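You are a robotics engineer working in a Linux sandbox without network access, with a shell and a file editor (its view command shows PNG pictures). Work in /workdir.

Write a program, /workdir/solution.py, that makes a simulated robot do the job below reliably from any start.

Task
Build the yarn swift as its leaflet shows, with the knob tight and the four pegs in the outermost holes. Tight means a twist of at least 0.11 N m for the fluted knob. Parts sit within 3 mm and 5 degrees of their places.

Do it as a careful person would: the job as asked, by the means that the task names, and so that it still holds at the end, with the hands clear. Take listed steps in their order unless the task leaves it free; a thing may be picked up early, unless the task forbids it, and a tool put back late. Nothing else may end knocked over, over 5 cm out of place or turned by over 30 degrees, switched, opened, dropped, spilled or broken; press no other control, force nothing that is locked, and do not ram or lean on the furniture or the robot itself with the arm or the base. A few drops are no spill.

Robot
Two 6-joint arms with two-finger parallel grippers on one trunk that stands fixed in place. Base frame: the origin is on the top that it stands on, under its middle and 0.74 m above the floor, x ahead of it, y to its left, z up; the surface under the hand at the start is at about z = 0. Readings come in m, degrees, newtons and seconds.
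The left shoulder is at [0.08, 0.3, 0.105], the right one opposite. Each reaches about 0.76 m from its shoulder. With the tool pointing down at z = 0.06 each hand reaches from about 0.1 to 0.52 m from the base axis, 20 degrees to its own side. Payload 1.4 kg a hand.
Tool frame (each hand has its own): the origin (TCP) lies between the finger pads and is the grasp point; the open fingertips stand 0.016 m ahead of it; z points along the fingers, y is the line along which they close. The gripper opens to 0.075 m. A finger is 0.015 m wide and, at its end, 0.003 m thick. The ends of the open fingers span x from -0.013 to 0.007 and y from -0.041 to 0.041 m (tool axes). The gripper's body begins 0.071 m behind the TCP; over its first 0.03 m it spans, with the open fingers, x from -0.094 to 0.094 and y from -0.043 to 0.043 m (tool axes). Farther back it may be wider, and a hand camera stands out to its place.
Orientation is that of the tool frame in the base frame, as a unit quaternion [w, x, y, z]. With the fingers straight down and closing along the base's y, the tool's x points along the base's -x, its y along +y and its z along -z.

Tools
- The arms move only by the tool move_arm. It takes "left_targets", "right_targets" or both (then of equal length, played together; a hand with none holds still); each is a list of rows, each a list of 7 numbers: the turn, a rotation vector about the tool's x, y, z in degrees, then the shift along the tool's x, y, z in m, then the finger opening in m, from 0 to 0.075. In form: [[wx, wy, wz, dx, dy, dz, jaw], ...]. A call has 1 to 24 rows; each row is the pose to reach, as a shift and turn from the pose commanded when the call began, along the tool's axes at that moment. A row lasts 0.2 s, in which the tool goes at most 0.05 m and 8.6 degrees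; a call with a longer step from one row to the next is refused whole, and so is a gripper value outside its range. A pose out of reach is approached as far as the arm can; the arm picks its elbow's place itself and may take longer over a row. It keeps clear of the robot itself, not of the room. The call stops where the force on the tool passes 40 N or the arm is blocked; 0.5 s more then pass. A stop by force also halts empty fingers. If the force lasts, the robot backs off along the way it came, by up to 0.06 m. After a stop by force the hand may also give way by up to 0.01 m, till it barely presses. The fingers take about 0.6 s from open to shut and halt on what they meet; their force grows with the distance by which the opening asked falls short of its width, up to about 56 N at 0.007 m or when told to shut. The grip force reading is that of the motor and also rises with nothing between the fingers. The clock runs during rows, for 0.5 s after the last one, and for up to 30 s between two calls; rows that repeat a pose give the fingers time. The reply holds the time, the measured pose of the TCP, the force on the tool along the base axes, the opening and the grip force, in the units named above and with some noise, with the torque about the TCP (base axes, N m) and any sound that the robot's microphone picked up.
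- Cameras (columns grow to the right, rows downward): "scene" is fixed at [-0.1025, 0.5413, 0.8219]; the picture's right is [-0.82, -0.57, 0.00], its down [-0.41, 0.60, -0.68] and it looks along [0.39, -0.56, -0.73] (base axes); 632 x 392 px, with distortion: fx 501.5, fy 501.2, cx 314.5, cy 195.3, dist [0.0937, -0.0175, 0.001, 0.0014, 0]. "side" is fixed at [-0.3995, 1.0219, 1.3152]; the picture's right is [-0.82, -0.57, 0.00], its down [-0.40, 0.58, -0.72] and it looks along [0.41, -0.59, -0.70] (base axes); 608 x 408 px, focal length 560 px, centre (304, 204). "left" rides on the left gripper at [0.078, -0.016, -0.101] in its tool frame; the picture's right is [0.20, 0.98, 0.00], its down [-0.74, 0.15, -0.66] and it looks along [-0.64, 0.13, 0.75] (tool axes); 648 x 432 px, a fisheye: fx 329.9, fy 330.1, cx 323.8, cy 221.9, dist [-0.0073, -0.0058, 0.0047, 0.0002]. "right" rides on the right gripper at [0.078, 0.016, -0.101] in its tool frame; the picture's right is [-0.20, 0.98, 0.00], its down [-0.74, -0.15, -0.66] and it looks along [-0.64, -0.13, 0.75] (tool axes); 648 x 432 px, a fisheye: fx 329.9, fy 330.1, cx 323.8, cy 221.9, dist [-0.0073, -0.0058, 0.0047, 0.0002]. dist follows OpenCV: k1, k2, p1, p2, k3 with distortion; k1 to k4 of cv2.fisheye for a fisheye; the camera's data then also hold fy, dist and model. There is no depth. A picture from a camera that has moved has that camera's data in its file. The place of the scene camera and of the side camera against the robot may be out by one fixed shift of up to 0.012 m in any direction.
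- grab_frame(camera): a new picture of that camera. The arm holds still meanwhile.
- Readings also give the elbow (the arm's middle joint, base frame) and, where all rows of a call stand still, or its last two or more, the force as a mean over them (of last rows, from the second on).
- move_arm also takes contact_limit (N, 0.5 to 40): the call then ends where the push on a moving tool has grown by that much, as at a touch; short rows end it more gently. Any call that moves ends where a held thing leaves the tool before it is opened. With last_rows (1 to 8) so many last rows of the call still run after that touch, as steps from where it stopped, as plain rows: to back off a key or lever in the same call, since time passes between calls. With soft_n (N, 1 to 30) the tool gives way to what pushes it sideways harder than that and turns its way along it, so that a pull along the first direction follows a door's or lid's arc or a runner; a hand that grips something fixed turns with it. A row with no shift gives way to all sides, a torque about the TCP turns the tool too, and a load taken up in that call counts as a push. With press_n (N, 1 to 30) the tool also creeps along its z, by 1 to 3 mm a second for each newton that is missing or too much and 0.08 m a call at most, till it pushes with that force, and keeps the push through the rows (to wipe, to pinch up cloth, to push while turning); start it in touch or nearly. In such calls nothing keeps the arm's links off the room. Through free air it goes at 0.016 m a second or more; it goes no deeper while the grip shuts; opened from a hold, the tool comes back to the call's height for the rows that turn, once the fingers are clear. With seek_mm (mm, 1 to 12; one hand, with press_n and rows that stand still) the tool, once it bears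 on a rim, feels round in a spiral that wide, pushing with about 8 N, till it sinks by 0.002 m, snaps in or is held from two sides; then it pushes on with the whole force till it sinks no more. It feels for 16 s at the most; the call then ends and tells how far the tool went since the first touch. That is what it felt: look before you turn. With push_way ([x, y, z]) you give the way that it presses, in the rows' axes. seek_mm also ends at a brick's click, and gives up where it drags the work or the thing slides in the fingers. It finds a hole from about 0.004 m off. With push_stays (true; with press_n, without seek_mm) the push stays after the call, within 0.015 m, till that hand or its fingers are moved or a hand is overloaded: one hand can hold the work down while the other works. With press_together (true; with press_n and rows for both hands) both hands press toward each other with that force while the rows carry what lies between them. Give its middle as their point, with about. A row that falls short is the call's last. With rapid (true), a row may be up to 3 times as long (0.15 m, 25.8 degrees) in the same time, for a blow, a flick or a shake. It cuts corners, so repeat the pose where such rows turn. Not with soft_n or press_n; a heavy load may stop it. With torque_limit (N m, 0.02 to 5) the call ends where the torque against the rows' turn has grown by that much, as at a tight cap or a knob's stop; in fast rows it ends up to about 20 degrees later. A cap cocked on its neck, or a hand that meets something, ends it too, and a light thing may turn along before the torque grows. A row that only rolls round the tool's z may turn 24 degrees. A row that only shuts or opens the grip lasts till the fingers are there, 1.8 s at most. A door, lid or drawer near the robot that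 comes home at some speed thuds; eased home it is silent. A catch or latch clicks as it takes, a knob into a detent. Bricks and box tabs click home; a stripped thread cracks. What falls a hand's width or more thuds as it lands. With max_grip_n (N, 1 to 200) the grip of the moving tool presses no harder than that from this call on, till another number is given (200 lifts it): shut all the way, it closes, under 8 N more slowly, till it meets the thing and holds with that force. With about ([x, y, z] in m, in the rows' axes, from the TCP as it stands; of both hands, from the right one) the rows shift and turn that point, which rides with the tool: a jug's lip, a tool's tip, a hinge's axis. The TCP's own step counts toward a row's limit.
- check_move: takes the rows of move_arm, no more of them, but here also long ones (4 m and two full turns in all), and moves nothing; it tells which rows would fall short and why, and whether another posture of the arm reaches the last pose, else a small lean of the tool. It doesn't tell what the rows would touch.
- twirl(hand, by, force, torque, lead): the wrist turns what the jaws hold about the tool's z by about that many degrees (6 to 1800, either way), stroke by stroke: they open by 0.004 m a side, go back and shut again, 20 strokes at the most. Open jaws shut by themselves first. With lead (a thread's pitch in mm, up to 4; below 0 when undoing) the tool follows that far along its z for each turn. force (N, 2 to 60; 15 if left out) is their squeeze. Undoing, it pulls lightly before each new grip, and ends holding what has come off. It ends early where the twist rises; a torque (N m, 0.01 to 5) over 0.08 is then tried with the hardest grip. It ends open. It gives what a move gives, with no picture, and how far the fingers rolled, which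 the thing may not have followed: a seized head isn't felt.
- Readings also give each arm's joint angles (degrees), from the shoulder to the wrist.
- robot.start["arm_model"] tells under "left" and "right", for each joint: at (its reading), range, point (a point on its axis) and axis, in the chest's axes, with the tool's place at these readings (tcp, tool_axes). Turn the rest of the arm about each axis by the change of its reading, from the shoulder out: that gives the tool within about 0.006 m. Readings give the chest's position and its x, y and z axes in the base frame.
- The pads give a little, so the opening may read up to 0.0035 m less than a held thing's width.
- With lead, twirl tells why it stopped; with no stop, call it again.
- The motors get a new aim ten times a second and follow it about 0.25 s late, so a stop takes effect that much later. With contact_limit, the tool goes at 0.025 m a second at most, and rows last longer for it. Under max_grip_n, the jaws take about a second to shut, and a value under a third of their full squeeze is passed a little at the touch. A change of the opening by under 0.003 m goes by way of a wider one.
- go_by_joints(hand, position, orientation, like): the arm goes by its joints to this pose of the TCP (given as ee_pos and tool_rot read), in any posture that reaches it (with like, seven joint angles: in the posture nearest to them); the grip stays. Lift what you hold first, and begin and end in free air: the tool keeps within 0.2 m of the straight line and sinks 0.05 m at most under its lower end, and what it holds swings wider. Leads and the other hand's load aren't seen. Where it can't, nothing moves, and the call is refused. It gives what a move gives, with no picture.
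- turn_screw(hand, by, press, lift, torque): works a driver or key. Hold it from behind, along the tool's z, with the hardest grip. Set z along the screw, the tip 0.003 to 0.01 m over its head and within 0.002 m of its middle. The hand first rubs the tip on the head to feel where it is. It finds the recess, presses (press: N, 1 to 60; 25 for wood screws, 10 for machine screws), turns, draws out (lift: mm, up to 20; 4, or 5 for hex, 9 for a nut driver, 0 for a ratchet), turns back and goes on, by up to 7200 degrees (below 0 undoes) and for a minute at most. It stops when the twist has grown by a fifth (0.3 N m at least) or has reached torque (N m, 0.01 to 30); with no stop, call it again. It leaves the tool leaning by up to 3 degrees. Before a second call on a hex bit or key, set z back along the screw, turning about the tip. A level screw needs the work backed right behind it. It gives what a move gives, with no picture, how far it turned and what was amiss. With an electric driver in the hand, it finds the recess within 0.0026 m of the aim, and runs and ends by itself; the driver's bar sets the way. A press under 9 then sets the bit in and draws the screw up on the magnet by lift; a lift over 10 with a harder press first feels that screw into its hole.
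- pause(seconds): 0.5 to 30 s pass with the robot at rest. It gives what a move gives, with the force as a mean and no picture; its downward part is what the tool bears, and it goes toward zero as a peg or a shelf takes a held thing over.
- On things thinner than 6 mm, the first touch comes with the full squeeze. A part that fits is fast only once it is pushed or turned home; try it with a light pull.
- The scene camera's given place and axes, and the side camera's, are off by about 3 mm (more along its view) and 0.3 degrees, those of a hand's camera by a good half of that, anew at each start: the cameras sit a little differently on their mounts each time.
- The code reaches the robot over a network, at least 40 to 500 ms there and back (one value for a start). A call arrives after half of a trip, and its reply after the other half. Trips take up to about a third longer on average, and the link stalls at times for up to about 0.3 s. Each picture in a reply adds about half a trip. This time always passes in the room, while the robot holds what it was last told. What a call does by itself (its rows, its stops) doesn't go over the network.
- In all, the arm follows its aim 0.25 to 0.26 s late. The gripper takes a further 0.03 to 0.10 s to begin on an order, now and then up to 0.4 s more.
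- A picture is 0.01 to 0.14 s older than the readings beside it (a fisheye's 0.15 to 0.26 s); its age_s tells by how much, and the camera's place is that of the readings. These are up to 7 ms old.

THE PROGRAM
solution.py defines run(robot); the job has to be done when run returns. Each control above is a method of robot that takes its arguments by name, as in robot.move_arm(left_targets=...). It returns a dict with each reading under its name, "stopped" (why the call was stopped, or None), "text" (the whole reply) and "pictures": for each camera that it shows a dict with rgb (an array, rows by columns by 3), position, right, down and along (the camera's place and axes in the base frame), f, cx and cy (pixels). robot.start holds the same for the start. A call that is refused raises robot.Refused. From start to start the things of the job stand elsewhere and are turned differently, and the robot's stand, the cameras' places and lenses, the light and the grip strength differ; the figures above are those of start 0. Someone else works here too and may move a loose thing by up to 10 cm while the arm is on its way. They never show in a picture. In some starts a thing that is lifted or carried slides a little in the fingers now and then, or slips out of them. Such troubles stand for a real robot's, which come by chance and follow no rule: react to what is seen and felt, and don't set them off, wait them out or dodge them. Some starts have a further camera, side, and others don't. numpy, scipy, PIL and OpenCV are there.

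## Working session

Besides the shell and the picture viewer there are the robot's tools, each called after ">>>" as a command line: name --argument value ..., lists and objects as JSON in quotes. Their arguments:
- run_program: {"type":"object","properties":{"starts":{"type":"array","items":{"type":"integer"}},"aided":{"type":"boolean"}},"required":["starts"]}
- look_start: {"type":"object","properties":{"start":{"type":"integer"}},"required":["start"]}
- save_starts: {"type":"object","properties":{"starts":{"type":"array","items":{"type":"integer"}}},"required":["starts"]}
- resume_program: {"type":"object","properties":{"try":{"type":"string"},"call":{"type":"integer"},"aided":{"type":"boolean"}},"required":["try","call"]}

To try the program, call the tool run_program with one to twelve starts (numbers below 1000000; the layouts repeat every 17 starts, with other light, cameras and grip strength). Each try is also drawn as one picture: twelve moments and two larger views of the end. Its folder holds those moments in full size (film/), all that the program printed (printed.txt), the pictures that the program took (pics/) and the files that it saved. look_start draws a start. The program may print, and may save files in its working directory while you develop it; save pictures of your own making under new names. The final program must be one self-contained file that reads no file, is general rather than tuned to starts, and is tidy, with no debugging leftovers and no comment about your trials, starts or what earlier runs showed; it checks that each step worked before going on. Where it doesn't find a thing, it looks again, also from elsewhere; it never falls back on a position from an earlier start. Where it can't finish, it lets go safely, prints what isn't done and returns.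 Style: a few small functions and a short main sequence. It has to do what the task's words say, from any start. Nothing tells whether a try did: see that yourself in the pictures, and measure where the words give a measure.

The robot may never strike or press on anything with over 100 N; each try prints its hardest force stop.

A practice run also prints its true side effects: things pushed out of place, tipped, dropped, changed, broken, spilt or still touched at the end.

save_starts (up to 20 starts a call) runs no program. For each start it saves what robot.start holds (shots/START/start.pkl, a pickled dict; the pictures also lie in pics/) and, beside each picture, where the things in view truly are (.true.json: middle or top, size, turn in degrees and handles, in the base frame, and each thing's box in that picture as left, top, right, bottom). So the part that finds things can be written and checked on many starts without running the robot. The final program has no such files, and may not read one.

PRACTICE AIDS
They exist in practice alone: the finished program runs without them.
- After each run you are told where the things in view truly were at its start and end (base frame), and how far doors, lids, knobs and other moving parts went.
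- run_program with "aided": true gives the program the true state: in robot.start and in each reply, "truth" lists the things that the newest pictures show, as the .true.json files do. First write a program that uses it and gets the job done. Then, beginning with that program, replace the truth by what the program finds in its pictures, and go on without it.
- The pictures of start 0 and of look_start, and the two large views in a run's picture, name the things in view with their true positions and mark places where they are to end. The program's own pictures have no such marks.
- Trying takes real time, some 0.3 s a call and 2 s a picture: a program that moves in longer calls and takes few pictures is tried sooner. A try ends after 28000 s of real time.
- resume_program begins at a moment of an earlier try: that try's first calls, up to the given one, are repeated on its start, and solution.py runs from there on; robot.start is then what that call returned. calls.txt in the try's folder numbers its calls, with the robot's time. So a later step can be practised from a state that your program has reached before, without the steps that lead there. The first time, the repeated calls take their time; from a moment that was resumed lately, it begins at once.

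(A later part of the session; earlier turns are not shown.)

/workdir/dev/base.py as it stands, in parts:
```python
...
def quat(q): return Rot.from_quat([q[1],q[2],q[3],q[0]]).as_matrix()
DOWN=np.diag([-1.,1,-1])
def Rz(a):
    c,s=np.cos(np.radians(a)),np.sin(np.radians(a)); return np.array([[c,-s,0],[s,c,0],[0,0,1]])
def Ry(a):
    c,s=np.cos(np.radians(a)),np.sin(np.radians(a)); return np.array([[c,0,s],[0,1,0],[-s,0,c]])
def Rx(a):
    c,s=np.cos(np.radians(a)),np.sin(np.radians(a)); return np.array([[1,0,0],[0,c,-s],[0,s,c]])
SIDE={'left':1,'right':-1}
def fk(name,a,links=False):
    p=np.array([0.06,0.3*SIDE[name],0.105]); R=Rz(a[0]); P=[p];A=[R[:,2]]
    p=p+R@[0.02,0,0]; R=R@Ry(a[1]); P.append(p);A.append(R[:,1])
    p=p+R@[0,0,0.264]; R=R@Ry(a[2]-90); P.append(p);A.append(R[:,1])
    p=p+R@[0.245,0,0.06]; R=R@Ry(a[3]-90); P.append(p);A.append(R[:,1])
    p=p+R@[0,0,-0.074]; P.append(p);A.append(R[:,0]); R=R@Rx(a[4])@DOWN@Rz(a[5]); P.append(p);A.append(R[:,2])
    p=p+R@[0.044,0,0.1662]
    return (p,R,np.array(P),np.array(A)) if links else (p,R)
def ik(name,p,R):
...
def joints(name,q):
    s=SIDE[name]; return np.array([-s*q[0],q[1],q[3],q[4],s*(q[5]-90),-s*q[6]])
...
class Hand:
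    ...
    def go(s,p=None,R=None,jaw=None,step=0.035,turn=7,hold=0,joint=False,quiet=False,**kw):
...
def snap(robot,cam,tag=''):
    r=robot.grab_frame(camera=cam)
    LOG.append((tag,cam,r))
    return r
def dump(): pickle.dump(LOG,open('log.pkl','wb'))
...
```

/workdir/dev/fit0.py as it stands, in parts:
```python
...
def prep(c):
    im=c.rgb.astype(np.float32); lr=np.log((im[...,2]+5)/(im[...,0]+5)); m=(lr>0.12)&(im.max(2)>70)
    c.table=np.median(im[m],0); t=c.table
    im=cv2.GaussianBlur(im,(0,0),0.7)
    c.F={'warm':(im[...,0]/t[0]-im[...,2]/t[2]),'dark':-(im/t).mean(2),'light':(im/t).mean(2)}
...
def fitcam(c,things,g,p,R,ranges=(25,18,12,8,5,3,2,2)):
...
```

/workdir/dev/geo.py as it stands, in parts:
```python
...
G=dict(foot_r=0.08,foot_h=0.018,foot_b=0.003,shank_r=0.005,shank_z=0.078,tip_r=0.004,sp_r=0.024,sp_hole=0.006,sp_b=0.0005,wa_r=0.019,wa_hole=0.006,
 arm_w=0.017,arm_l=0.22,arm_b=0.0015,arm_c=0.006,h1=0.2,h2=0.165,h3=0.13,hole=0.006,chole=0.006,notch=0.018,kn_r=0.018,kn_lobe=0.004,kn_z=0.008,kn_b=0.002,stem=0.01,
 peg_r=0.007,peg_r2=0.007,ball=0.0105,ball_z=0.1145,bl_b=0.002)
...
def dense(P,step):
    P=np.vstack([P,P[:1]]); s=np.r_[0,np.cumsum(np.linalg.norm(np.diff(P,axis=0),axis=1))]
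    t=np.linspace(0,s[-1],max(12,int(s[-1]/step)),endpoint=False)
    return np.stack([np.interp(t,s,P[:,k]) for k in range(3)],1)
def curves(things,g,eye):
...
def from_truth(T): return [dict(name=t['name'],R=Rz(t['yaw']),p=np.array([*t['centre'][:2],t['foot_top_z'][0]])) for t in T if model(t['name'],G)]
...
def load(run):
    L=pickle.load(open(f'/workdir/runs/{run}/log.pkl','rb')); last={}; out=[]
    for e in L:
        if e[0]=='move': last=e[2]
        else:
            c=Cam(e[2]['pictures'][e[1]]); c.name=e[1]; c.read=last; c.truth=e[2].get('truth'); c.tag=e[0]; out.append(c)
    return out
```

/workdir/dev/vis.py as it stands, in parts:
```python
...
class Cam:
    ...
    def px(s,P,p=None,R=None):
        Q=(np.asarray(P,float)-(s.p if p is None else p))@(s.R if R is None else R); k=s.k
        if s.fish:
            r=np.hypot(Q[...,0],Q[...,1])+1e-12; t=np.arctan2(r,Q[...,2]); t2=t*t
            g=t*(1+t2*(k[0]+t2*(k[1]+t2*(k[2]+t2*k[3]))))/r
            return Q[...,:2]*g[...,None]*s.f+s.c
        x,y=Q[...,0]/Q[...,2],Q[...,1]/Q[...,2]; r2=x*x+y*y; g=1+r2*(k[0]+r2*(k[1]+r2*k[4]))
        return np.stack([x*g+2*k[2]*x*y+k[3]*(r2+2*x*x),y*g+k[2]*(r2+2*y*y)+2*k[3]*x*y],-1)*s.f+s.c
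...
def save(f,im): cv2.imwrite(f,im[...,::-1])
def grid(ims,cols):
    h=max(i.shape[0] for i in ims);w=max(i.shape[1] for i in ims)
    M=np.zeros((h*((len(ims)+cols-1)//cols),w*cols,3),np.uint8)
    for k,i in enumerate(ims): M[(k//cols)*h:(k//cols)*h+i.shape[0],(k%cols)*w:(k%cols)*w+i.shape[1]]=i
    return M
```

View /workdir/pics/m2.png

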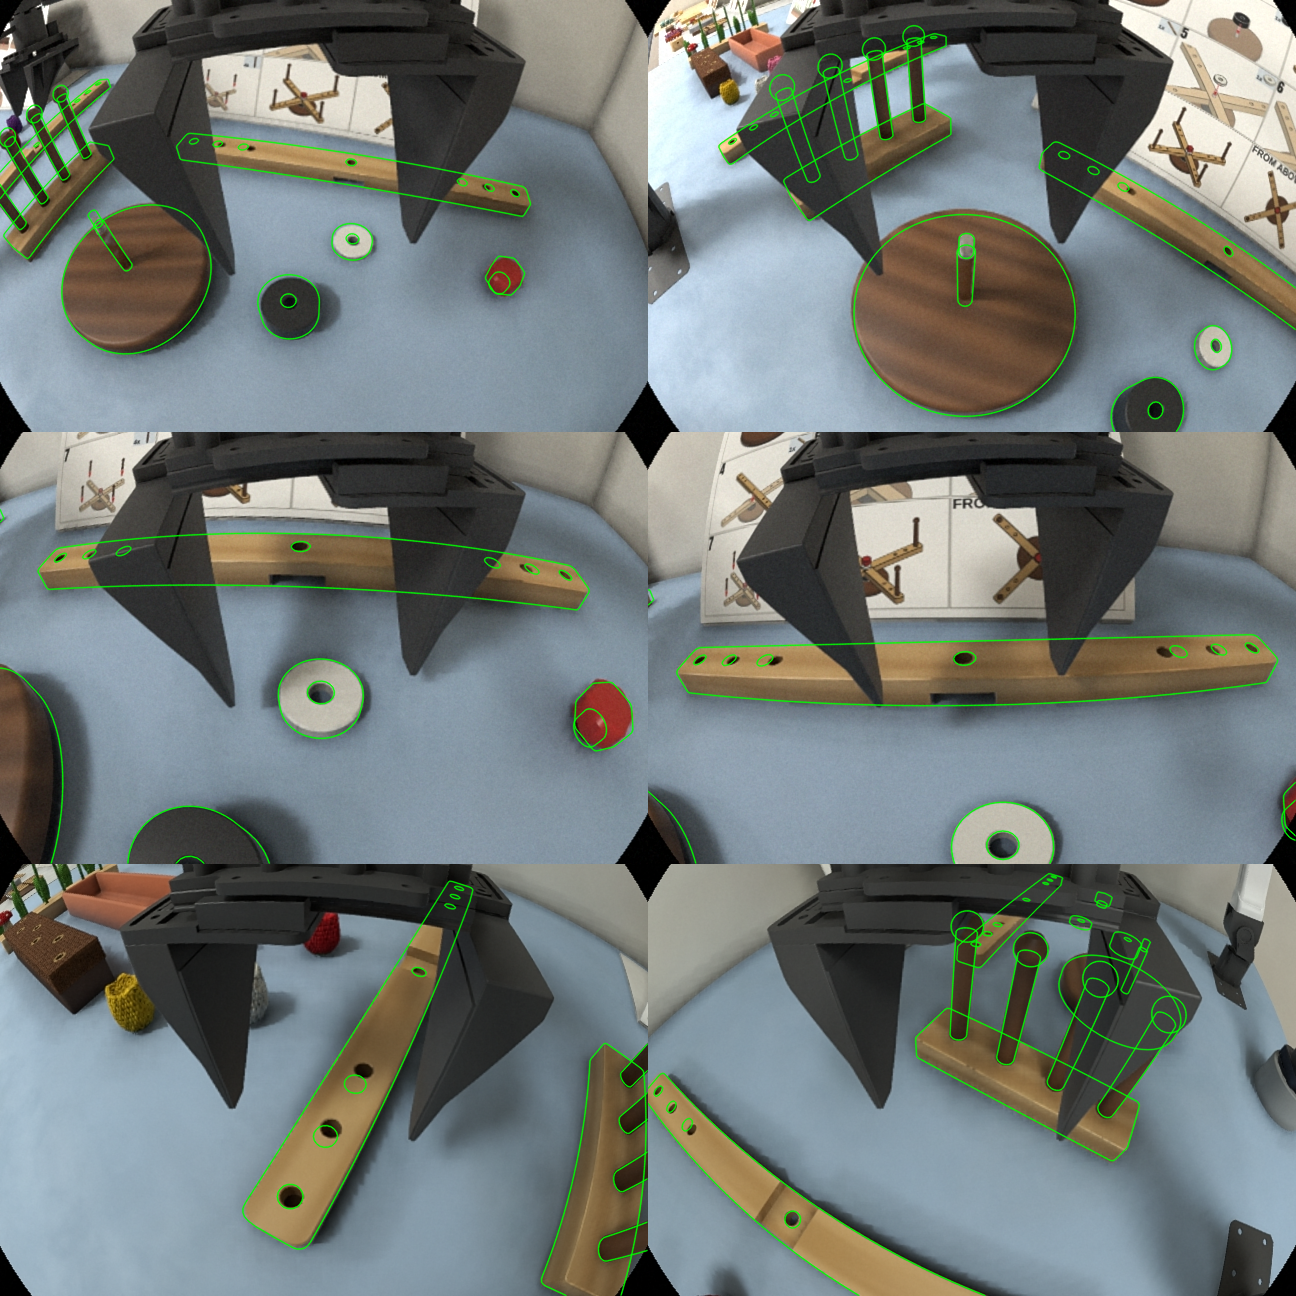

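```bash
cd /workdir/dev; cat > ba0.py <<'EOF'
from fit0 import *
from scipy.spatial import cKDTree
G.update(h2=0.16,h3=0.12,foot_h=0.021)
C=load('003_start7'); T=from_truth(C[-2].truth); C=C[:-2]; poses=pickle.load(open('poses7.pkl','rb'))
T0=[dict(t) for t in T]
for c in C: prep(c)
keys=['foot_h','foot_b','tip_r','sp_hole','sp_b','wa_hole','arm_b','arm_c','h1','h2','h3','hole','chole','kn_lobe','kn_z','kn_b','stem','peg_r','peg_r2','ball','ball_z','bl_b','arm_w','sp_r','wa_r','kn_r']
def dist(c,cs,J,U,N,p,R):
    r=np.zeros(len(U))
    for j in np.unique(J):
        u=c.px(dense(cs[j][2],0.0002),p,R); m=J==j
        k=cKDTree(u).query(U[m])[1]; t=u[(k+1)%len(u)]-u[k-1]; n=np.stack([t[:,1],-t[:,0]],1); n/=np.linalg.norm(n,axis=1)[:,None]+1e-9
        n*=np.sign((n*N[m]).sum(1))[:,None]
        r[m]=((u[k]-U[m])*n).sum(1)
    return r
for it in range(5):
    nP=6*len(C); nT=3*len(T); n=nP+nT+len(keys); H=np.zeros((n,n)); b=np.zeros(n); allr=[]
    for ci,c in enumerate(C):
        p,R,(Q,N,U,J,r,cs)=fitcam(c,T,G,*poses[ci],ranges=(5,3,2) if it<2 else (2,)); poses[ci]=(p,R)
        cs=curves(T,G,p); r=dist(c,cs,J,U,N,p,R); A=np.zeros((len(r),n)); u0=c.px(Q,p,R); e=1e-5
        own=np.array([cs[j][0] for j in J])
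        for k in range(3):
            d=np.eye(3)[k]*e
            A[:,6*ci+k]=((c.px(Q,p+d,R)-u0)*N).sum(1)/e
            A[:,6*ci+3+k]=((c.px(Q,p,Rot.from_rotvec(d).as_matrix()@R)-u0)*N).sum(1)/e
        cen=np.array([T[i]['p'] for i in own])
        for k,d in enumerate((np.array([e,0,0]),np.array([0,e,0]),np.cross([0,0,e],Q-cen))):
            A[np.arange(len(r)),nP+3*own+k]=((c.px(Q+d,p,R)-u0)*N).sum(1)/e
        for k,key in enumerate(keys):
            g=dict(G); g[key]+=0.0003; A[:,nP+nT+k]=(dist(c,curves(T,g,p),J,U,N,p,R)-r)/0.0003
        w=1/(1+(r/0.4)**2)/0.5**2; H+=A.T@(A*w[:,None]); b+=A.T@(w*r); allr.append(r)
    for i,t in enumerate(T):
        e=np.r_[(t['p']-T0[i]['p'])[:2],Rot.from_matrix(t['R']@T0[i]['R'].T).as_rotvec()[2]]; w=1/np.array([3e-4,3e-4,0.005])**2; s=nP+3*i
        H[range(s,s+3),range(s,s+3)]+=w; b[s:s+3]+=w*e
    H+=np.diag(np.r_[np.full(nP+nT,1e3),np.full(len(keys),1/0.001**2)])
    x=-np.linalg.solve(H,b)
    for ci in range(len(C)): p,R=poses[ci]; poses[ci]=(p+x[6*ci:6*ci+3],Rot.from_rotvec(x[6*ci+3:6*ci+6]).as_matrix()@R)
    for i,t in enumerate(T): s=nP+3*i; t['p']=t['p']+[x[s],x[s+1],0]; t['R']=Rz(np.degrees(x[s+2]))@t['R']
    for k,key in enumerate(keys): G[key]=max(G[key]+x[nP+nT+k],1e-4)
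    print(it,np.median(abs(np.concatenate(allr))),{k:round(float(G[k])*1000,2) for k in keys},flush=True)
Cv=np.linalg.inv(H)
for t,t0 in zip(T,T0): print(t['name'],((t['p']-t0['p'])*1000).round(2),Rot.from_matrix(t['R']@t0['R'].T).as_rotvec(degrees=True)[2].round(2))
pickle.dump((poses,T,G,[Cv[6*i:6*i+6,6*i:6*i+6] for i in range(len(C))]),open('ba7.pkl','wb'))
for i,(c,(p,R)) in enumerate(zip(C,poses)):
    n=c.name; tp=np.array(c.read[n+'_ee_pos']); tR=quat(c.read[n+'_tool_rot']); E=R@c.R.T
    a=joints(n,c.read[n+'_joint angles'])
    print(n,a,'tcp err',((p+E@(tp-c.p)-tp)*1000).round(1),'rot(arm frame)',(Rz(-a[0])@Rot.from_matrix(E).as_rotvec(degrees=True)).round(2),'sd',(np.degrees(np.sqrt(np.diag(Cv)[6*i+3:6*i+6].max()))).round(2))
EOF
time python3 ba0.py
```

```text
0 0.2851262312629387 {'foot_h': 23.43, 'foot_b': 4.9, 'tip_r': 3.97, 'sp_hole': 5.78, 'sp_b': 0.81, 'wa_hole': 5.8, 'arm_b': 1.21, 'arm_c': 7.14, 'h1': 200.01, 'h2': 160.07, 'h3': 120.0, 'hole': 5.48, 'chole': 5.37, 'kn_lobe': 5.96, 'kn_z': 7.54, 'kn_b': 2.6, 'stem': 9.85, 'peg_r': 6.99, 'peg_r2': 6.9, 'ball': 10.49, 'ball_z': 115.14, 'bl_b': 1.65, 'arm_w': 16.91, 'sp_r': 23.93, 'wa_r': 18.78, 'kn_r': 17.8}
1 0.2459911803982375 {'foot_h': 25.2, 'foot_b': 6.36, 'tip_r': 3.97, 'sp_hole': 5.74, 'sp_b': 0.97, 'wa_hole': 5.67, 'arm_b': 1.09, 'arm_c': 7.6, 'h1': 200.05, 'h2': 160.11, 'h3': 120.02, 'hole': 5.3, 'chole': 5.23, 'kn_lobe': 8.64, 'kn_z': 7.07, 'kn_b': 3.35, 'stem': 9.74, 'peg_r': 6.98, 'peg_r2': 6.84, 'ball': 10.44, 'ball_z': 115.54, 'bl_b': 1.5, 'arm_w': 16.87, 'sp_r': 23.87, 'wa_r': 18.68, 'kn_r': 17.63}
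2 0.21545930692082882 {'foot_h': 26.16, 'foot_b': 7.23, 'tip_r': 3.99, 'sp_hole': 5.72, 'sp_b': 1.04, 'wa_hole': 5.58, 'arm_b': 1.05, 'arm_c': 7.83, 'h1': 200.05, 'h2': 160.09, 'h3': 120.02, 'hole': 5.23, 'chole': 5.17, 'kn_lobe': 11.88, 'kn_z': 6.67, 'kn_b': 4.03, 'stem': 9.64, 'peg_r': 6.94, 'peg_r2': 6.8, 'ball': 10.39, 'ball_z': 115.71, 'bl_b': 1.46, 'arm_w': 16.86, 'sp_r': 23.83, 'wa_r': 18.64, 'kn_r': 17.48}
3 0.20196108970523707 {'foot_h': 26.75, 'foot_b': 7.81, 'tip_r': 4.02, 'sp_hole': 5.7, 'sp_b': 1.06, 'wa_hole': 5.52, 'arm_b': 1.03, 'arm_c': 7.9, 'h1': 200.06, 'h2': 160.08, 'h3': 120.03, 'hole': 5.19, 'chole': 5.15, 'kn_lobe': 15.86, 'kn_z': 6.31, 'kn_b': 4.65, 'stem': 9.59, 'peg_r': 6.9, 'peg_r2': 6.77, 'ball': 10.34, 'ball_z': 115.84, 'bl_b': 1.45, 'arm_w': 16.86, 'sp_r': 23.8, 'wa_r': 18.63, 'kn_r': 17.35}
4 0.19493245772251155 {'foot_h': 27.1, 'foot_b': 8.16, 'tip_r': 4.03, 'sp_hole': 5.68, 'sp_b': 1.06, 'wa_hole': 5.49, 'arm_b': 1.04, 'arm_c': 7.95, 'h1': 200.05, 'h2': 160.07, 'h3': 120.04, 'hole': 5.16, 'chole': 5.14, 'kn_lobe': 19.44, 'kn_z': 6.13, 'kn_b': 4.88, 'stem': 9.58, 'peg_r': 6.81, 'peg_r2': 6.78, 'ball': 10.3, 'ball_z': 115.91, 'bl_b': 1.45, 'arm_w': 16.86, 'sp_r': 23.79, 'wa_r': 18.63, 'kn_r': 17.26}
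swift foot [0.11 0.51 0.  ] 0.01
thick spacer [ 0.03 -0.25  0.  ] -0.0
nylon washer [-0.72 -0.22  0.  ] -0.02
lower swift arm [-0.4   0.12  0.  ] 0.37
upper swift arm [0.27 0.24 0.  ] -0.41
swift peg [ 0.09 -0.11  0.  ] -0.0
swift peg [0.19 0.23 0.  ] -0.01
swift peg [ 0.24 -0.59  0.  ] 0.01
swift peg [ 0.27 -0.02  0.  ] -0.0
fluted knob [0.14 0.33 0.  ] 0.02
peg block [-0.21 -0.24  0.  ] -0.18
right [10.4 10.7 89.5 80.  -0.  -0.1] tcp err [ 1.3  0.2 -1. ] rot(arm frame) [-1.4  -0.63 -2.54] sd 0.06
right [27.7 -2.3 98.9 83.2  0.1  0.1] tcp err [ 1.   0.2 -2.6] rot(arm frame) [-1.7  -0.57 -2.4 ] sd 0.04
right [48.4  3.  93.5 83.3  0.1  0. ] tcp err [ 1.2  0.7 -3. ] rot(arm frame) [-2.04 -0.09 -2.6 ] sd 0.04
right [55.2 11.5 88.6 80.2 -0.   0.1] tcp err [ 1.  -0.2 -3.4] rot(arm frame) [-2.12  0.09 -2.54] sd 0.04
right [55.  22.7 75.9 81.2 -0.   0.1] tcp err [ 0.1  1.2 -3.9] rot(arm frame) [-2.12  0.01 -2.3 ] sd 0.04
right [54.8  4.  99.4 56.8 -0.   0.2] tcp err [ 0.1  0.4 -3.6] rot(arm frame) [-1.14  0.23 -2.59] sd 0.03
right [48.7 18.1 82.4 79.4 -0.1 53.6] tcp err [ 2.1  0.3 -4.3] rot(arm frame) [-2.15  0.1  -2.38] sd 0.03
right [ 60.9  18.3  82.1  79.7  -0.  -53.8] tcp err [-0.  -0.9 -3.5] rot(arm frame) [-2.1   0.08 -2.61] sd 0.04
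right [52.7  8.  97.5 74.7 -0.  -0.1] tcp err [ 0.4  0.6 -3.3] rot(arm frame) [-2.11  0.07 -2.27] sd 0.04
right [ 55.3  -6.8 125.1  51.7  -0.   -0.2] tcp err [ 0.9 -1.4 -2.6] rot(arm frame) [-1.56  0.27 -2.67] sd 0.05
right [ 55.5  -8.7 113.3  65.6  -0.   -0.2] tcp err [ 1.  -0.7 -2.7] rot(arm frame) [-1.52  0.2  -2.59] sd 0.04
right [31.   5.6 99.8 74.6 -0.1 -0.1] tcp err [ 1.1  0.5 -2.2] rot(arm frame) [-1.84 -0.4  -2.49] sd 0.03
right [ 31.1   8.  112.8  59.1  -0.1   0. ] tcp err [ 1.  -0.2 -1.7] rot(arm frame) [-1.77 -0.21 -2.42] sd 0.03
right [17.5 20.6 94.7 64.6 -0.3 -0.1] tcp err [ 1.5  0.3 -1.6] rot(arm frame) [-1.56 -0.56 -2.41] sd 0.05
right [17.6 22.4 99.1 58.5 -0.3  0. ] tcp err [ 1.1 -0.5 -1.4] rot(arm frame) [-1.55 -0.41 -2.44] sd 0.04
right [17.6 21.1 95.  64.3 -0.3  0. ] tcp err [ 1.2 -0.1 -1.7] rot(arm frame) [-1.61 -0.58 -2.43] sd 0.05
right [-10.8  15.2 100.1  64.8  -0.2   0.1] tcp err [ 1.4 -0.3 -0.5] rot(arm frame) [-1.   -0.27 -2.36] sd 0.07
right [-10.8  15.7 103.3  60.7  -0.2   0.1] tcp err [ 1.5 -0.  -0.4] rot(arm frame) [-0.97 -0.21 -2.3 ] sd 0.07
right [-12.8 -20.9 143.6  27.4  -0.   -0.1] tcp err [1.3 0.4 0.2] rot(arm frame) [ 0.54 -0.02 -2.58] sd 0.08
right [ -0.2   2.8 107.5  69.6  -0.    0.1] tcp err [ 0.9 -0.2 -1. ] rot(arm frame) [-1.16 -0.53 -2.58] sd 0.05
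right [16.9 19.9 97.3 47.8  0.1  0. ] tcp err [ 1.1 -1.2 -0.7] rot(arm frame) [-0.75 -0.13 -2.75] sd 0.09
right [-7.4 38.6 69.4 71.7 -0.1  0. ] tcp err [ 3.1 -0.1 -0.8] rot(arm frame) [-1.24  1.07 -2.33] sd 0.3
right [-0.2 11.2 87.9 71.   0.1  0. ] tcp err [ 0.9 -0.3 -0.1] rot(arm frame) [-0.74 -0.24 -2.7 ] sd 0.11
left [10.1 26.  77.9 75.9 -0.2  0.3] tcp err [ 0.8 -7.5  1.3] rot(arm frame) [-1.27  5.6   2.73] sd 0.15
left [10.1 26.8 85.5 67.4 -0.2  0.3] tcp err [ 0.4 -6.4 -0.4] rot(arm frame) [-1.99  5.27  2.56] sd 0.14
left [ 18.3  -6.1 125.2  61.2   0.1   0.5] tcp err [  2.9 -11.9  -1. ] rot(arm frame) [-1.73  5.44  2.48] sd 0.07
left [ 18.3  -7.5 104.3  83.8   0.1  -0. ] tcp err [  2.8 -11.8  -0.8] rot(arm frame) [-1.57  5.23  2.57] sd 0.06
left [ 4.1 21.5 84.5 73.8  0.  53.8] tcp err [-2.2 -3.8 -3.2] rot(arm frame) [-1.82  5.45  2.66] sd 0.07
left [ 15.7  21.6  84.6  73.8   0.1 -54.1] tcp err [ 2.6 -8.5 -1.6] rot(arm frame) [-1.16  5.22  2.47] sd 0.3
left [-14.6   4.2 101.7  74.3   0.1  61.5] tcp err [-2.7  3.8 -3.5] rot(arm frame) [-1.64  5.01  2.64] sd 0.04
left [-18.6   3.  111.9  63.8  -3.5  71. ] tcp err [-2.9  6.2 -2.7] rot(arm frame) [-1.82  5.36  2.73] sd 0.05
left [-0.3 -7.9 99.6 68.6  0.   0.2] tcp err [-1.9 -2.7 -8.1] rot(arm frame) [-2.32  5.47  1.87] sd 0.03
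real	1m15.555s
user	1m28.078s
sys	0m0.292s
```

```bash
cd /workdir/dev; cat > em0.py <<'EOF'
from geo import *
from scipy.optimize import least_squares
C=load('003_start7')[:-2]; poses,T,G2,covs=pickle.load(open('ba7.pkl','rb'))
def rv(v): return Rot.from_rotvec(v).as_matrix()
def pred(n,a,x,cp,cR):
    s=np.radians(a); 
    t2=np.sin(s[1]); t3=np.sin(s[1]+s[2]-0.24); t4=np.sin(s[1]+s[2]+s[3])
    dq=x[:6]+np.array([0,x[18]*t2+x[19]*t3,x[20]*t3,x[21]*t4,0,0])
    p,R=fk(n,a+np.degrees(dq)); b=np.array([0.06,0.3*SIDE[n],0.105]); B=rv(x[9:12])
    p=b+B@(p-b)+x[6:9]; R=B@R
    return p+R@(cp+x[12:15]),R@rv(x[15:18])@cR
for n in SIDE:
  D=[]
  for c,(p,R),cv in zip(C,poses,covs):
    if c.name!=n: continue
    tp=np.array(c.read[n+'_ee_pos']); tR=quat(c.read[n+'_tool_rot']); a=joints(n,c.read[n+'_joint angles'])
    D.append((ik(n,tp,tR),tR.T@(c.p-tp),tR.T@c.R,p,R,np.linalg.cholesky(np.linalg.inv(cv+np.diag([2e-4]*3+[5e-4]*3)**2)),c))
  cp=np.mean([d[1] for d in D],0); cR=Rot.from_matrix([d[2] for d in D]).mean().as_matrix()
  for mode in ('tool','cam'):
   for name,sd in (('offs+shift',[.05]*6+[.03]*3+[1e-6]*3+[.002]*3+[.003]*3+[1e-6]*4),('+tilt',[.05]*6+[.03]*3+[.02]*3+[.002]*3+[.003]*3+[1e-6]*4),('+tool',[.05]*6+[.03]*3+[.02]*3+[.02]*3+[.05]*3+[1e-6]*4),('+flex',[.05]*6+[.03]*3+[.02]*3+[.02]*3+[.05]*3+[.02]*4)):
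    sd=np.array(sd)
    def raw(x):
        o=[]
        for a,_,_,p,R,L,c in D:
            if mode=='cam': tR=c.R@cR.T; a=ik(n,c.p-tR@cp,tR)
            pp,RR=pred(n,a,x,cp,cR); o.append(np.r_[p-pp,Rot.from_matrix(R@RR.T).as_rotvec()])
        return np.array(o)
    f=lambda y: np.r_[np.concatenate([d[5].T@e for d,e in zip(D,raw(y*sd))]),y]
    r=least_squares(f,np.zeros(22),loss='soft_l1'); x=r.x*sd; E=raw(x)
    print(n,mode,name,'cost',round(r.cost,1),'rms mm',(np.sqrt((E[:,:3]**2).mean(0))*1000).round(2),'deg',np.degrees(np.sqrt((E[:,3:]**2).mean(0))).round(2))
    if mode=='tool': print('    dq',np.degrees(x[:6]).round(2),'base',(x[6:9]*1000).round(1),np.degrees(x[9:12]).round(2),'tool',(x[12:15]*1000).round(1),np.degrees(x[15:18]).round(2),'flex',np.degrees(x[18:]).round(2))
EOF
python3 em0.py
```

```text
left tool offs+shift cost 56.6 rms mm [0.51 1.01 0.94] deg [0.28 0.17 0.12]
    dq [ 0.64 -0.5   0.55  5.32 -1.76 -1.89] base [24.1  1.  -8.3] [-0.  0.  0.] tool [ 0.2 -0.5 -2.5] [-0.03 -0.05  0.  ] flex [0. 0. 0. 0.]
left tool +tilt cost 55.3 rms mm [0.51 1.   0.88] deg [0.27 0.17 0.12]
    dq [ 0.56 -0.68  0.62  5.24 -1.64 -1.88] base [24.   0.6 -8.5] [-0.11  0.18  0.09] tool [ 0.2 -0.6 -3.1] [ 0.01 -0.02  0.  ] flex [ 0.  0. -0.  0.]
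left tool +tool cost 54.1 rms mm [0.53 1.   0.87] deg [0.27 0.17 0.12]
    dq [ 0.58 -0.69  0.73  5.13 -1.61 -0.99] base [24.   0.4 -8.8] [-0.13  0.18  0.09] tool [-0.1 -2.4 -3.8] [ 0.02 -0.02 -0.87] flex [0. 0. 0. 0.]
left tool +flex cost 46.5 rms mm [0.52 0.94 0.79] deg [0.26 0.14 0.13]
    dq [ 0.6  -0.91  0.91  4.98 -1.51 -0.98] base [25.3  0.1 -5.1] [-0.17  0.31  0.09] tool [-0.4 -2.2 -0.7] [ 0.09 -0.01 -0.87] flex [ 0.38 -0.26  0.22  0.81]
left cam offs+shift cost 53.2 rms mm [0.44 1.03 1.08] deg [0.28 0.16 0.1 ]
left cam +tilt cost 49.6 rms mm [0.48 1.06 0.94] deg [0.27 0.16 0.11]
left cam +tool cost 48.0 rms mm [0.49 1.08 0.94] deg [0.27 0.16 0.11]
left cam +flex cost 41.8 rms mm [0.49 1.02 0.87] deg [0.26 0.14 0.11]
right tool offs+shift cost 432.8 rms mm [0.89 1.27 1.32] deg [0.46 0.35 0.12]
    dq [ 0.65 -0.37  0.52 -0.36 -1.69  3.08] base [ 1.1 -1.1 -2.4] [-0. -0.  0.] tool [-1.3  0.4 -1. ] [-0.   -0.03 -0.  ] flex [-0.  0.  0.  0.]
right tool +tilt cost 132.6 rms mm [0.96 0.48 0.8 ] deg [0.07 0.38 0.11]
    dq [ 0.26  0.96  0.32 -0.35 -1.02  2.74] base [ 0.6 -1.3 -1.8] [ 0.01 -1.1   0.04] tool [-0.6  0.5 -0.8] [ 0.17 -0.21 -0.  ] flex [ 0. -0. -0.  0.]
right tool +tool cost 131.3 rms mm [0.96 0.47 0.8 ] deg [0.07 0.38 0.11]
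    dq [ 0.25  0.96  0.32 -0.34 -1.02  1.47] base [ 0.6 -1.3 -1.9] [ 0.02 -1.1   0.04] tool [-1.   3.3 -0.8] [ 0.19 -0.21  1.27] flex [ 0. -0. -0.  0.]
right tool +flex cost 114.2 rms mm [0.91 0.49 0.7 ] deg [0.06 0.36 0.11]
    dq [ 0.26  1.15  0.61 -0.38 -1.    1.48] base [ 0.6 -1.2  1.9] [-0.01 -1.09  0.04] tool [-1.3  3.2  3.2] [ 0.18 -0.2   1.28] flex [ 0.2  -0.4  -0.17  0.92]
right cam offs+shift cost 451.8 rms mm [0.81 1.37 1.35] deg [0.5  0.31 0.12]
right cam +tilt cost 120.5 rms mm [0.9  0.44 0.73] deg [0.05 0.36 0.1 ]
right cam +tool cost 119.8 rms mm [0.9  0.44 0.73] deg [0.05 0.36 0.1 ]
right cam +flex cost 102.6 rms mm [0.88 0.45 0.63] deg [0.04 0.34 0.1 ]
```

```bash
cd /workdir/dev; cat >> em0.py <<'EOF'
  prev=None
  for (a,_,_,p,R,L,c),e in zip(D,E):
    tp=np.array(c.read[n+'_ee_pos']); Rw=Rz(-a[0]); et=e[:3]+np.cross(e[3:],tp-p)
    print(a.round(0),'' if prev is None else (a-prev).round(0),'tcp res',(Rw@et*1000).round(1),np.degrees(Rw@e[3:]).round(2)); prev=a
EOF
python3 em0.py | grep res
```

```text
[10. 26. 78. 76. -0.  0.]  tcp res [-0.2 -0.8  1.4] [0.46 0.19 0.12]
[10. 27. 85. 67. -0.  0.] [-0.  1.  8. -9.  0. -0.] tcp res [-0.1  0.5 -0.4] [-0.25 -0.16 -0.01]
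[ 18.  -6. 125.  61.   0.   1.] [  8. -33.  40.  -6.   0.   0.] tcp res [ 0.8 -0.1 -0.1] [-0.05  0.17 -0.12]
[ 18.  -8. 104.  84.   0.   0.] [ -0.  -2. -21.  22.   0.  -1.] tcp res [ 0.3 -0.4  0.2] [ 0.11 -0.02 -0.04]
[ 4. 21. 85. 74. -0. 54.] [-14.  29. -20. -10.  -0.  54.] tcp res [-0.1  0.3 -0.7] [-0.08  0.08  0.08]
[ 16.  22.  85.  74.   0. -54.] [  12.    0.    0.    0.    0. -108.] tcp res [-0.3 -1.  -0.6] [ 0.55 -0.18 -0.14]
[-15.   4. 102.  74.   0.  61.] [-30. -17.  17.   1.  -0. 116.] tcp res [-0.  -0.4 -0.4] [ 0.12 -0.17  0.04]
[-19.   3. 112.  64.  -3.  71.] [ -4.  -1.  10. -11.  -4.  10.] tcp res [-0.1  0.   1.3] [-0.01  0.07  0.18]
[ -0.  -8. 100.  69.   0.   0.] [ 18. -11. -12.   5.   4. -71.] tcp res [0.2 0.1 0.2] [-0.03 -0.01 -0.12]
[10. 11. 89. 80.  0. -0.]  tcp res [-0.1  0.1  0. ] [ 0.01 -0.15 -0.1 ]
[28. -2. 99. 83.  0.  0.] [ 17. -13.   9.   3.   0.   0.] tcp res [-0.2  0.  -0.9] [ 0.01 -0.2   0.05]
[48.  3. 93. 83.  0.  0.] [21.  5. -5.  0.  0.  0.] tcp res [ 0.3 -0.3 -0.1] [-0.01 -0.   -0.16]
[55. 11. 89. 80.  0.  0.] [ 7.  8. -5. -3. -0.  0.] tcp res [-0.4 -0.8  0.2] [ 0.01  0.05 -0.11]
[55. 23. 76. 81. -0.  0.] [ -0.  11. -13.   1.  -0.   0.] tcp res [0.2 0.6 0.1] [-0.01 -0.06  0.15]
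[55.  4. 99. 57.  0.  0.] [ -0. -19.  24. -24.   0.   0.] tcp res [-0.1  0.2 -0.1] [-0.03 -0.07  0.07]
[49. 18. 82. 79. -0. 54.] [ -6.  14. -17.  23.  -0.  53.] tcp res [-0.4 -0.2  0.2] [-0.02  0.    0.07]
[ 61.  18.  82.  80.   0. -54.] [  12.    0.   -0.    0.    0. -107.] tcp res [ 0.  -0.1 -0.3] [-0.1  -0.05 -0.17]
[53.  8. 97. 75. -0. -0.] [ -8. -10.  15.  -5.  -0.  54.] tcp res [0.2 0.7 0. ] [-0.01  0.09  0.17]
[ 55.  -7. 125.  52.  -0.  -0.] [  3. -15.  28. -23.  -0.  -0.] tcp res [-0.3  0.3  0.4] [ 0.07  0.11 -0.08]
[ 56.  -9. 113.  66.   0.  -0.] [  0.  -2. -12.  14.   0.  -0.] tcp res [-0.5 -0.4  0.3] [0.12 0.07 0.  ]
[ 31.   6. 100.  75.  -0.  -0.] [-24.  14. -13.   9.  -0.   0.] tcp res [ 0.2  0.4 -0.4] [-0.06 -0.06 -0.05]
[ 31.   8. 113.  59.  -0.  -0.] [  0.   2.  13. -16.   0.   0.] tcp res [0.2 0.7 0.2] [0.01 0.09 0.02]
[18. 21. 95. 65. -0. -0.] [-14.  13. -18.   6.  -0.  -0.] tcp res [ 0.5  0.4 -0.3] [-0.03 -0.15  0.03]
[18. 22. 99. 59. -0. -0.] [ 0.  2.  4. -6. -0.  0.] tcp res [ 0.  -0.1 -0.1] [-0.   -0.02 -0.  ]
[18. 21. 95. 64. -0. -0.] [-0. -1. -4.  6.  0. -0.] tcp res [ 0.1  0.1 -0.4] [-0.05 -0.16  0.01]
[-11.  15. 100.  65.  -0.   0.] [-28.  -6.   5.   1.   0.   0.] tcp res [-0.  -0.2  0.4] [-0.02  0.21  0.07]
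[-11.  16. 103.  61.  -0.   0.] [-0.  1.  3. -4.  0. -0.] tcp res [ 0.1 -0.   0.5] [-0.01  0.25  0.14]
[-13. -21. 144.  27.  -0.   0.] [ -2. -37.  40. -33.   0.  -0.] tcp res [-0.   0.6  0.8] [-0.05  0.09  0.04]
[ -0.   3. 107.  70.   0.   0.] [ 13.  24. -36.  42.   0.   0.] tcp res [-0.4  0.1 -0.1] [ 0.02  0.   -0.14]
[17. 20. 97. 48.  0. -0.] [ 17.  17. -10. -22.   0.  -0.] tcp res [-0.2 -1.2  0.1] [ 0.02  0.04 -0.12]
[-7. 39. 70. 72. -0. -0.] [-24.  19. -28.  24.  -0.  -0.] tcp res [ 1.4 -0.4 -0. ] [-0.17  1.52  0.09]
[-0. 11. 88. 71.  0. -0.] [  7. -27.  18.  -1.   0.   0.] tcp res [-0.5 -0.5  0.4] [-0.04  0.11 -0.12]
```

```bash
cd /workdir; cat dev/base.py > solution.py; cat >> solution.py <<'EOF'
def pose(name,p,tilt=0,roll=0,side=0):
    yaw=np.degrees(np.arctan2(p[1]-0.3*SIDE[name],p[0]-0.06))
    return np.array(p),Rz(yaw)@Ry(-tilt)@Rx(side)@DOWN@Rz(roll)
def run(robot):
    R=Hand(robot,'right'); L=Hand(robot,'left')
    R.go([0.3,-0.3,0.12],DOWN,hold=1)
    for j in (0.075,0.05,0.034,0.014,0.0):
        R.go(jaw=j,hold=2); snap(robot,'right','jaw')
    L.go(*pose('left',[0.28,0.3,0.22],20),joint=True)
    L.go([0.28,0.05,0.25],Rz(-90)@Ry(-45)@DOWN,joint=True,hold=1)
    R.go([0.28,-0.2,0.12],DOWN,jaw=0.034,hold=1); snap(robot,'left','side');snap(robot,'right','side')
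    R.go([0.28,-0.2,0.12],Rz(90)@DOWN,jaw=0.034,hold=1,joint=True); snap(robot,'left','front');snap(robot,'right','side')
    R.go(jaw=0.075,hold=2); snap(robot,'left','front')
    R.go([0.28,-0.2,0.12],Rz(-70)@DOWN,jaw=0.034,hold=1,joint=True); snap(robot,'left','back')
    snap(robot,'side');snap(robot,'scene')
    for n,H in (('right',R),):
        for rad,z,tilt in ((0.2,0.16,0),(0.15,0.16,0),(0.12,0.15,0),(0.12,0.18,12),(0.1,0.18,20),(0.1,0.1,0),(0.14,0.17,30),(0.18,0.17,45),(0.14,0.02,0),(0.11,0.02,0)):
            p,Rr=pose(n,[0.06+rad,-0.3,z],tilt)
            row=[float(x) for x in [*Rot.from_matrix(H.cR.T@Rr).as_rotvec(degrees=True),*(H.cR.T@(p-H.cp)),0.075]]
            print(rad,z,tilt,ik(n,p,Rr),robot.check_move(right_targets=[row])['text'])
    dump()
EOF
```

```text
(no output)
```

>>> run_program --starts '[7]'

```text
start 7: the program ran to its end; ended at 28 s after 35 calls; force stops 0; side effects: none; picture: runs/004_start7/film.png
truly, at the start (base frame, m): swift foot middle [0.265, -0.014, 0.045], turned -67.0 degrees; thick spacer middle [0.278, -0.169, 0.011], turned -12.0 degrees; nylon washer middle [0.362, -0.205, 0.004], turned 21.0 degrees; lower swift arm middle [0.408, 0.359, 0.01], turned 4.0 degrees; upper swift arm middle [0.459, -0.185, 0.01], turned -88.0 degrees; swift peg middle [0.255, 0.175, 0.072], turned -93.0 degrees; swift peg middle [0.3, 0.172, 0.072], turned -93.0 degrees; swift peg middle [0.345, 0.17, 0.072], turned -93.0 degrees; swift peg middle [0.39, 0.167, 0.072], turned -93.0 degrees; fluted knob middle [0.346, -0.355, 0.013], turned -147.0 degrees; peg block middle [0.323, 0.171, 0.012], turned -93.0 degrees; tulip bloom middle [0.4, 0.45, 0.02], turned -90.0 degrees; tulip bloom middle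 [0.3, 0.45, 0.02], turned -90.0 degrees; tulip bloom middle [0.35, 0.525, 0.02], turned -90.0 degrees; tulip bloom middle [0.45, 0.525, 0.02], turned -90.0 degrees; tulip bloom middle [0.25, 0.525, 0.02], turned -90.0 degrees
truly, at the end (base frame, m): swift foot middle [0.265, -0.014, 0.045], turned -67.0 degrees; thick spacer middle [0.278, -0.169, 0.011], turned -12.0 degrees; nylon washer middle [0.362, -0.205, 0.004], turned 21.0 degrees; lower swift arm middle [0.408, 0.359, 0.01], turned 4.0 degrees; upper swift arm middle [0.459, -0.185, 0.01], turned -88.0 degrees; swift peg middle [0.255, 0.175, 0.072], turned -93.0 degrees; swift peg middle [0.3, 0.172, 0.072], turned -93.0 degrees; swift peg middle [0.345, 0.17, 0.072], turned -93.0 degrees; swift peg middle [0.39, 0.167, 0.072], turned -93.0 degrees; fluted knob middle [0.346, -0.355, 0.013], turned -147.0 degrees; peg block middle [0.323, 0.171, 0.012], turned -93.0 degrees; leaflet middle [0.626, -0.104, 0.133], turned -92.0 degrees; tulip bloom middle [0.3, 0.45, 0.02], turned -90.0 degrees
ht_mean force', [-0.47, 0.66, -0.03])]
left t 10.6 cmd [0.28 0.3  0.22] err [-2.8  0.5 -0.3] dq [ 0.04  0.11 -0.13  0.8   0.1   0.06] f [1.6 0.  3.4] w 0.075 q [ -0.  -15.6  95.6  80.8   0.1  -0. ] None []
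left t 14.2 cmd [0.28 0.05 0.25] err [-0.6  0.3  0.4] dq [-0.13 -0.16  0.02  0.05  0.22  0.  ] f [-1.   0.1 -0.8] w 0.075 q [-36.8  -4.1  85.9  67.2 -34.2  43.5] None []
right t 15.6 cmd [ 0.28 -0.2   0.12] err [-0.8  0.4  0.4] dq [ 0.03 -0.09  0.02  0.09  0.25 -0.31] f [-1.  -1.  -0.5] w 0.034 q [ 20.7   2.1 103.5  74.4   0.3  20.5] None []
right t 19.3 cmd [ 0.28 -0.2   0.12] err [ 1.1  0.  -0.2] dq [-0.23  0.39 -0.33  0.08  0.09  0.25] f [ 1.  -0.5  1.3] w 0.034 q [ 33.   -1.6 107.3  74.4   0.1 -56.5] None []
right t 20.9 cmd [ 0.28 -0.2   0.12] err [ 0.8 -0.2 -0.4] dq [-0.26  0.4  -0.29  0.17  0.18 -0.1 ] f [ 1.  -0.2 -0.4] w 0.0747 q [ 33.   -1.6 107.4  74.4   0.2 -56.8] None [('left_mean force', [-1.01, 0.5, -1.37]), ('right_mean force', [0.87, -0.04, -0.07])]
right t 26.5 cmd [ 0.28 -0.2   0.12] err [ 0.7  0.3 -0.2] dq [ 0.09  0.29 -0.22  0.02 -0.08 -0.18] f [0.9 0.9 1. ] w 0.0347 q [ 14.2  -6.2 111.6  74.7  -0.1  83.9] None []
0.2 0.16 0 [  0.      -5.682  102.0406  83.6414   0.       0.    ] every row is in reach
0.15 0.16 0 [  0.     -16.4411 110.6182  85.8228   0.       0.    ] every row is in reach
0.12 0.15 0 [  0.     -23.3375 117.3294  86.0081   0.       0.    ] every row is in reach
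0.12 0.18 12 [  0.     -32.1188 113.6309  86.4879   0.       0.    ] every row is in reach
0.1 0.18 20 [  0.     -43.225  117.6982  85.5268   0.       0.    ] every row is in reach
0.1 0.1 0 [  0.     -29.0525 131.8097  77.2428   0.       0.    ] every row is in reach
0.14 0.17 30 [  0.     -45.6447 123.4356  72.2091   0.       0.    ] every row is in reach
0.18 0.17 45 [  0.     -52.1702 131.5703  55.5999   0.       0.    ] every row is in reach
0.14 0.02 0 [  0.     -14.8292 141.948   52.8812   0.       0.    ] right hand would fall short: row 1 (row 1: the arm would meet the robot's body; short by 0.014 m and 6.0 degrees; no clear posture reaches the last pose from here; it does with the tool turned by [-11.0, 11.0, 0.0] degrees about the base axes)
0.11 0.02 0 [  0.     -22.8065 147.0246  55.7819   0.       0.    ] right hand would fall short: row 1 (row 1: the arm would meet the robot's body; short by 0.025 m and 10.0 degrees; no clear posture reaches the last pose from here; it does with the tool turned by [-21.0, 21.0, 0.0] degrees about the base axes)
```

```bash
cd /workdir/dev; python3 - <<'EOF'
from geo import *
C=load('004_start7'); o=[]
for c in C:
    if c.name=='left':
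        p=np.array(c.read['right_ee_pos']); R=quat(c.read['right_tool_rot'])
        im=(255*(c.rgb/255.)**0.6).astype(np.uint8); k=3
        im=cv2.resize(im,None,fx=k,fy=k,interpolation=cv2.INTER_CUBIC)
        u=c.px(p+R@[-0.02,0,-0.1]).astype(int)*k
        o.append(im[max(0,u[1]-330):u[1]+330,max(0,u[0]-300):u[0]+300][::-1,::-1].copy())
save('/workdir/pics/m.png',grid(o,2))
save('/workdir/pics/m2.png',grid([(255*(c.rgb/255.)**0.6).astype(np.uint8)[::-1,::-1] for c in (C[0],C[2],C[3],C[4])],2))
EOF
```

```text
(no output)
```

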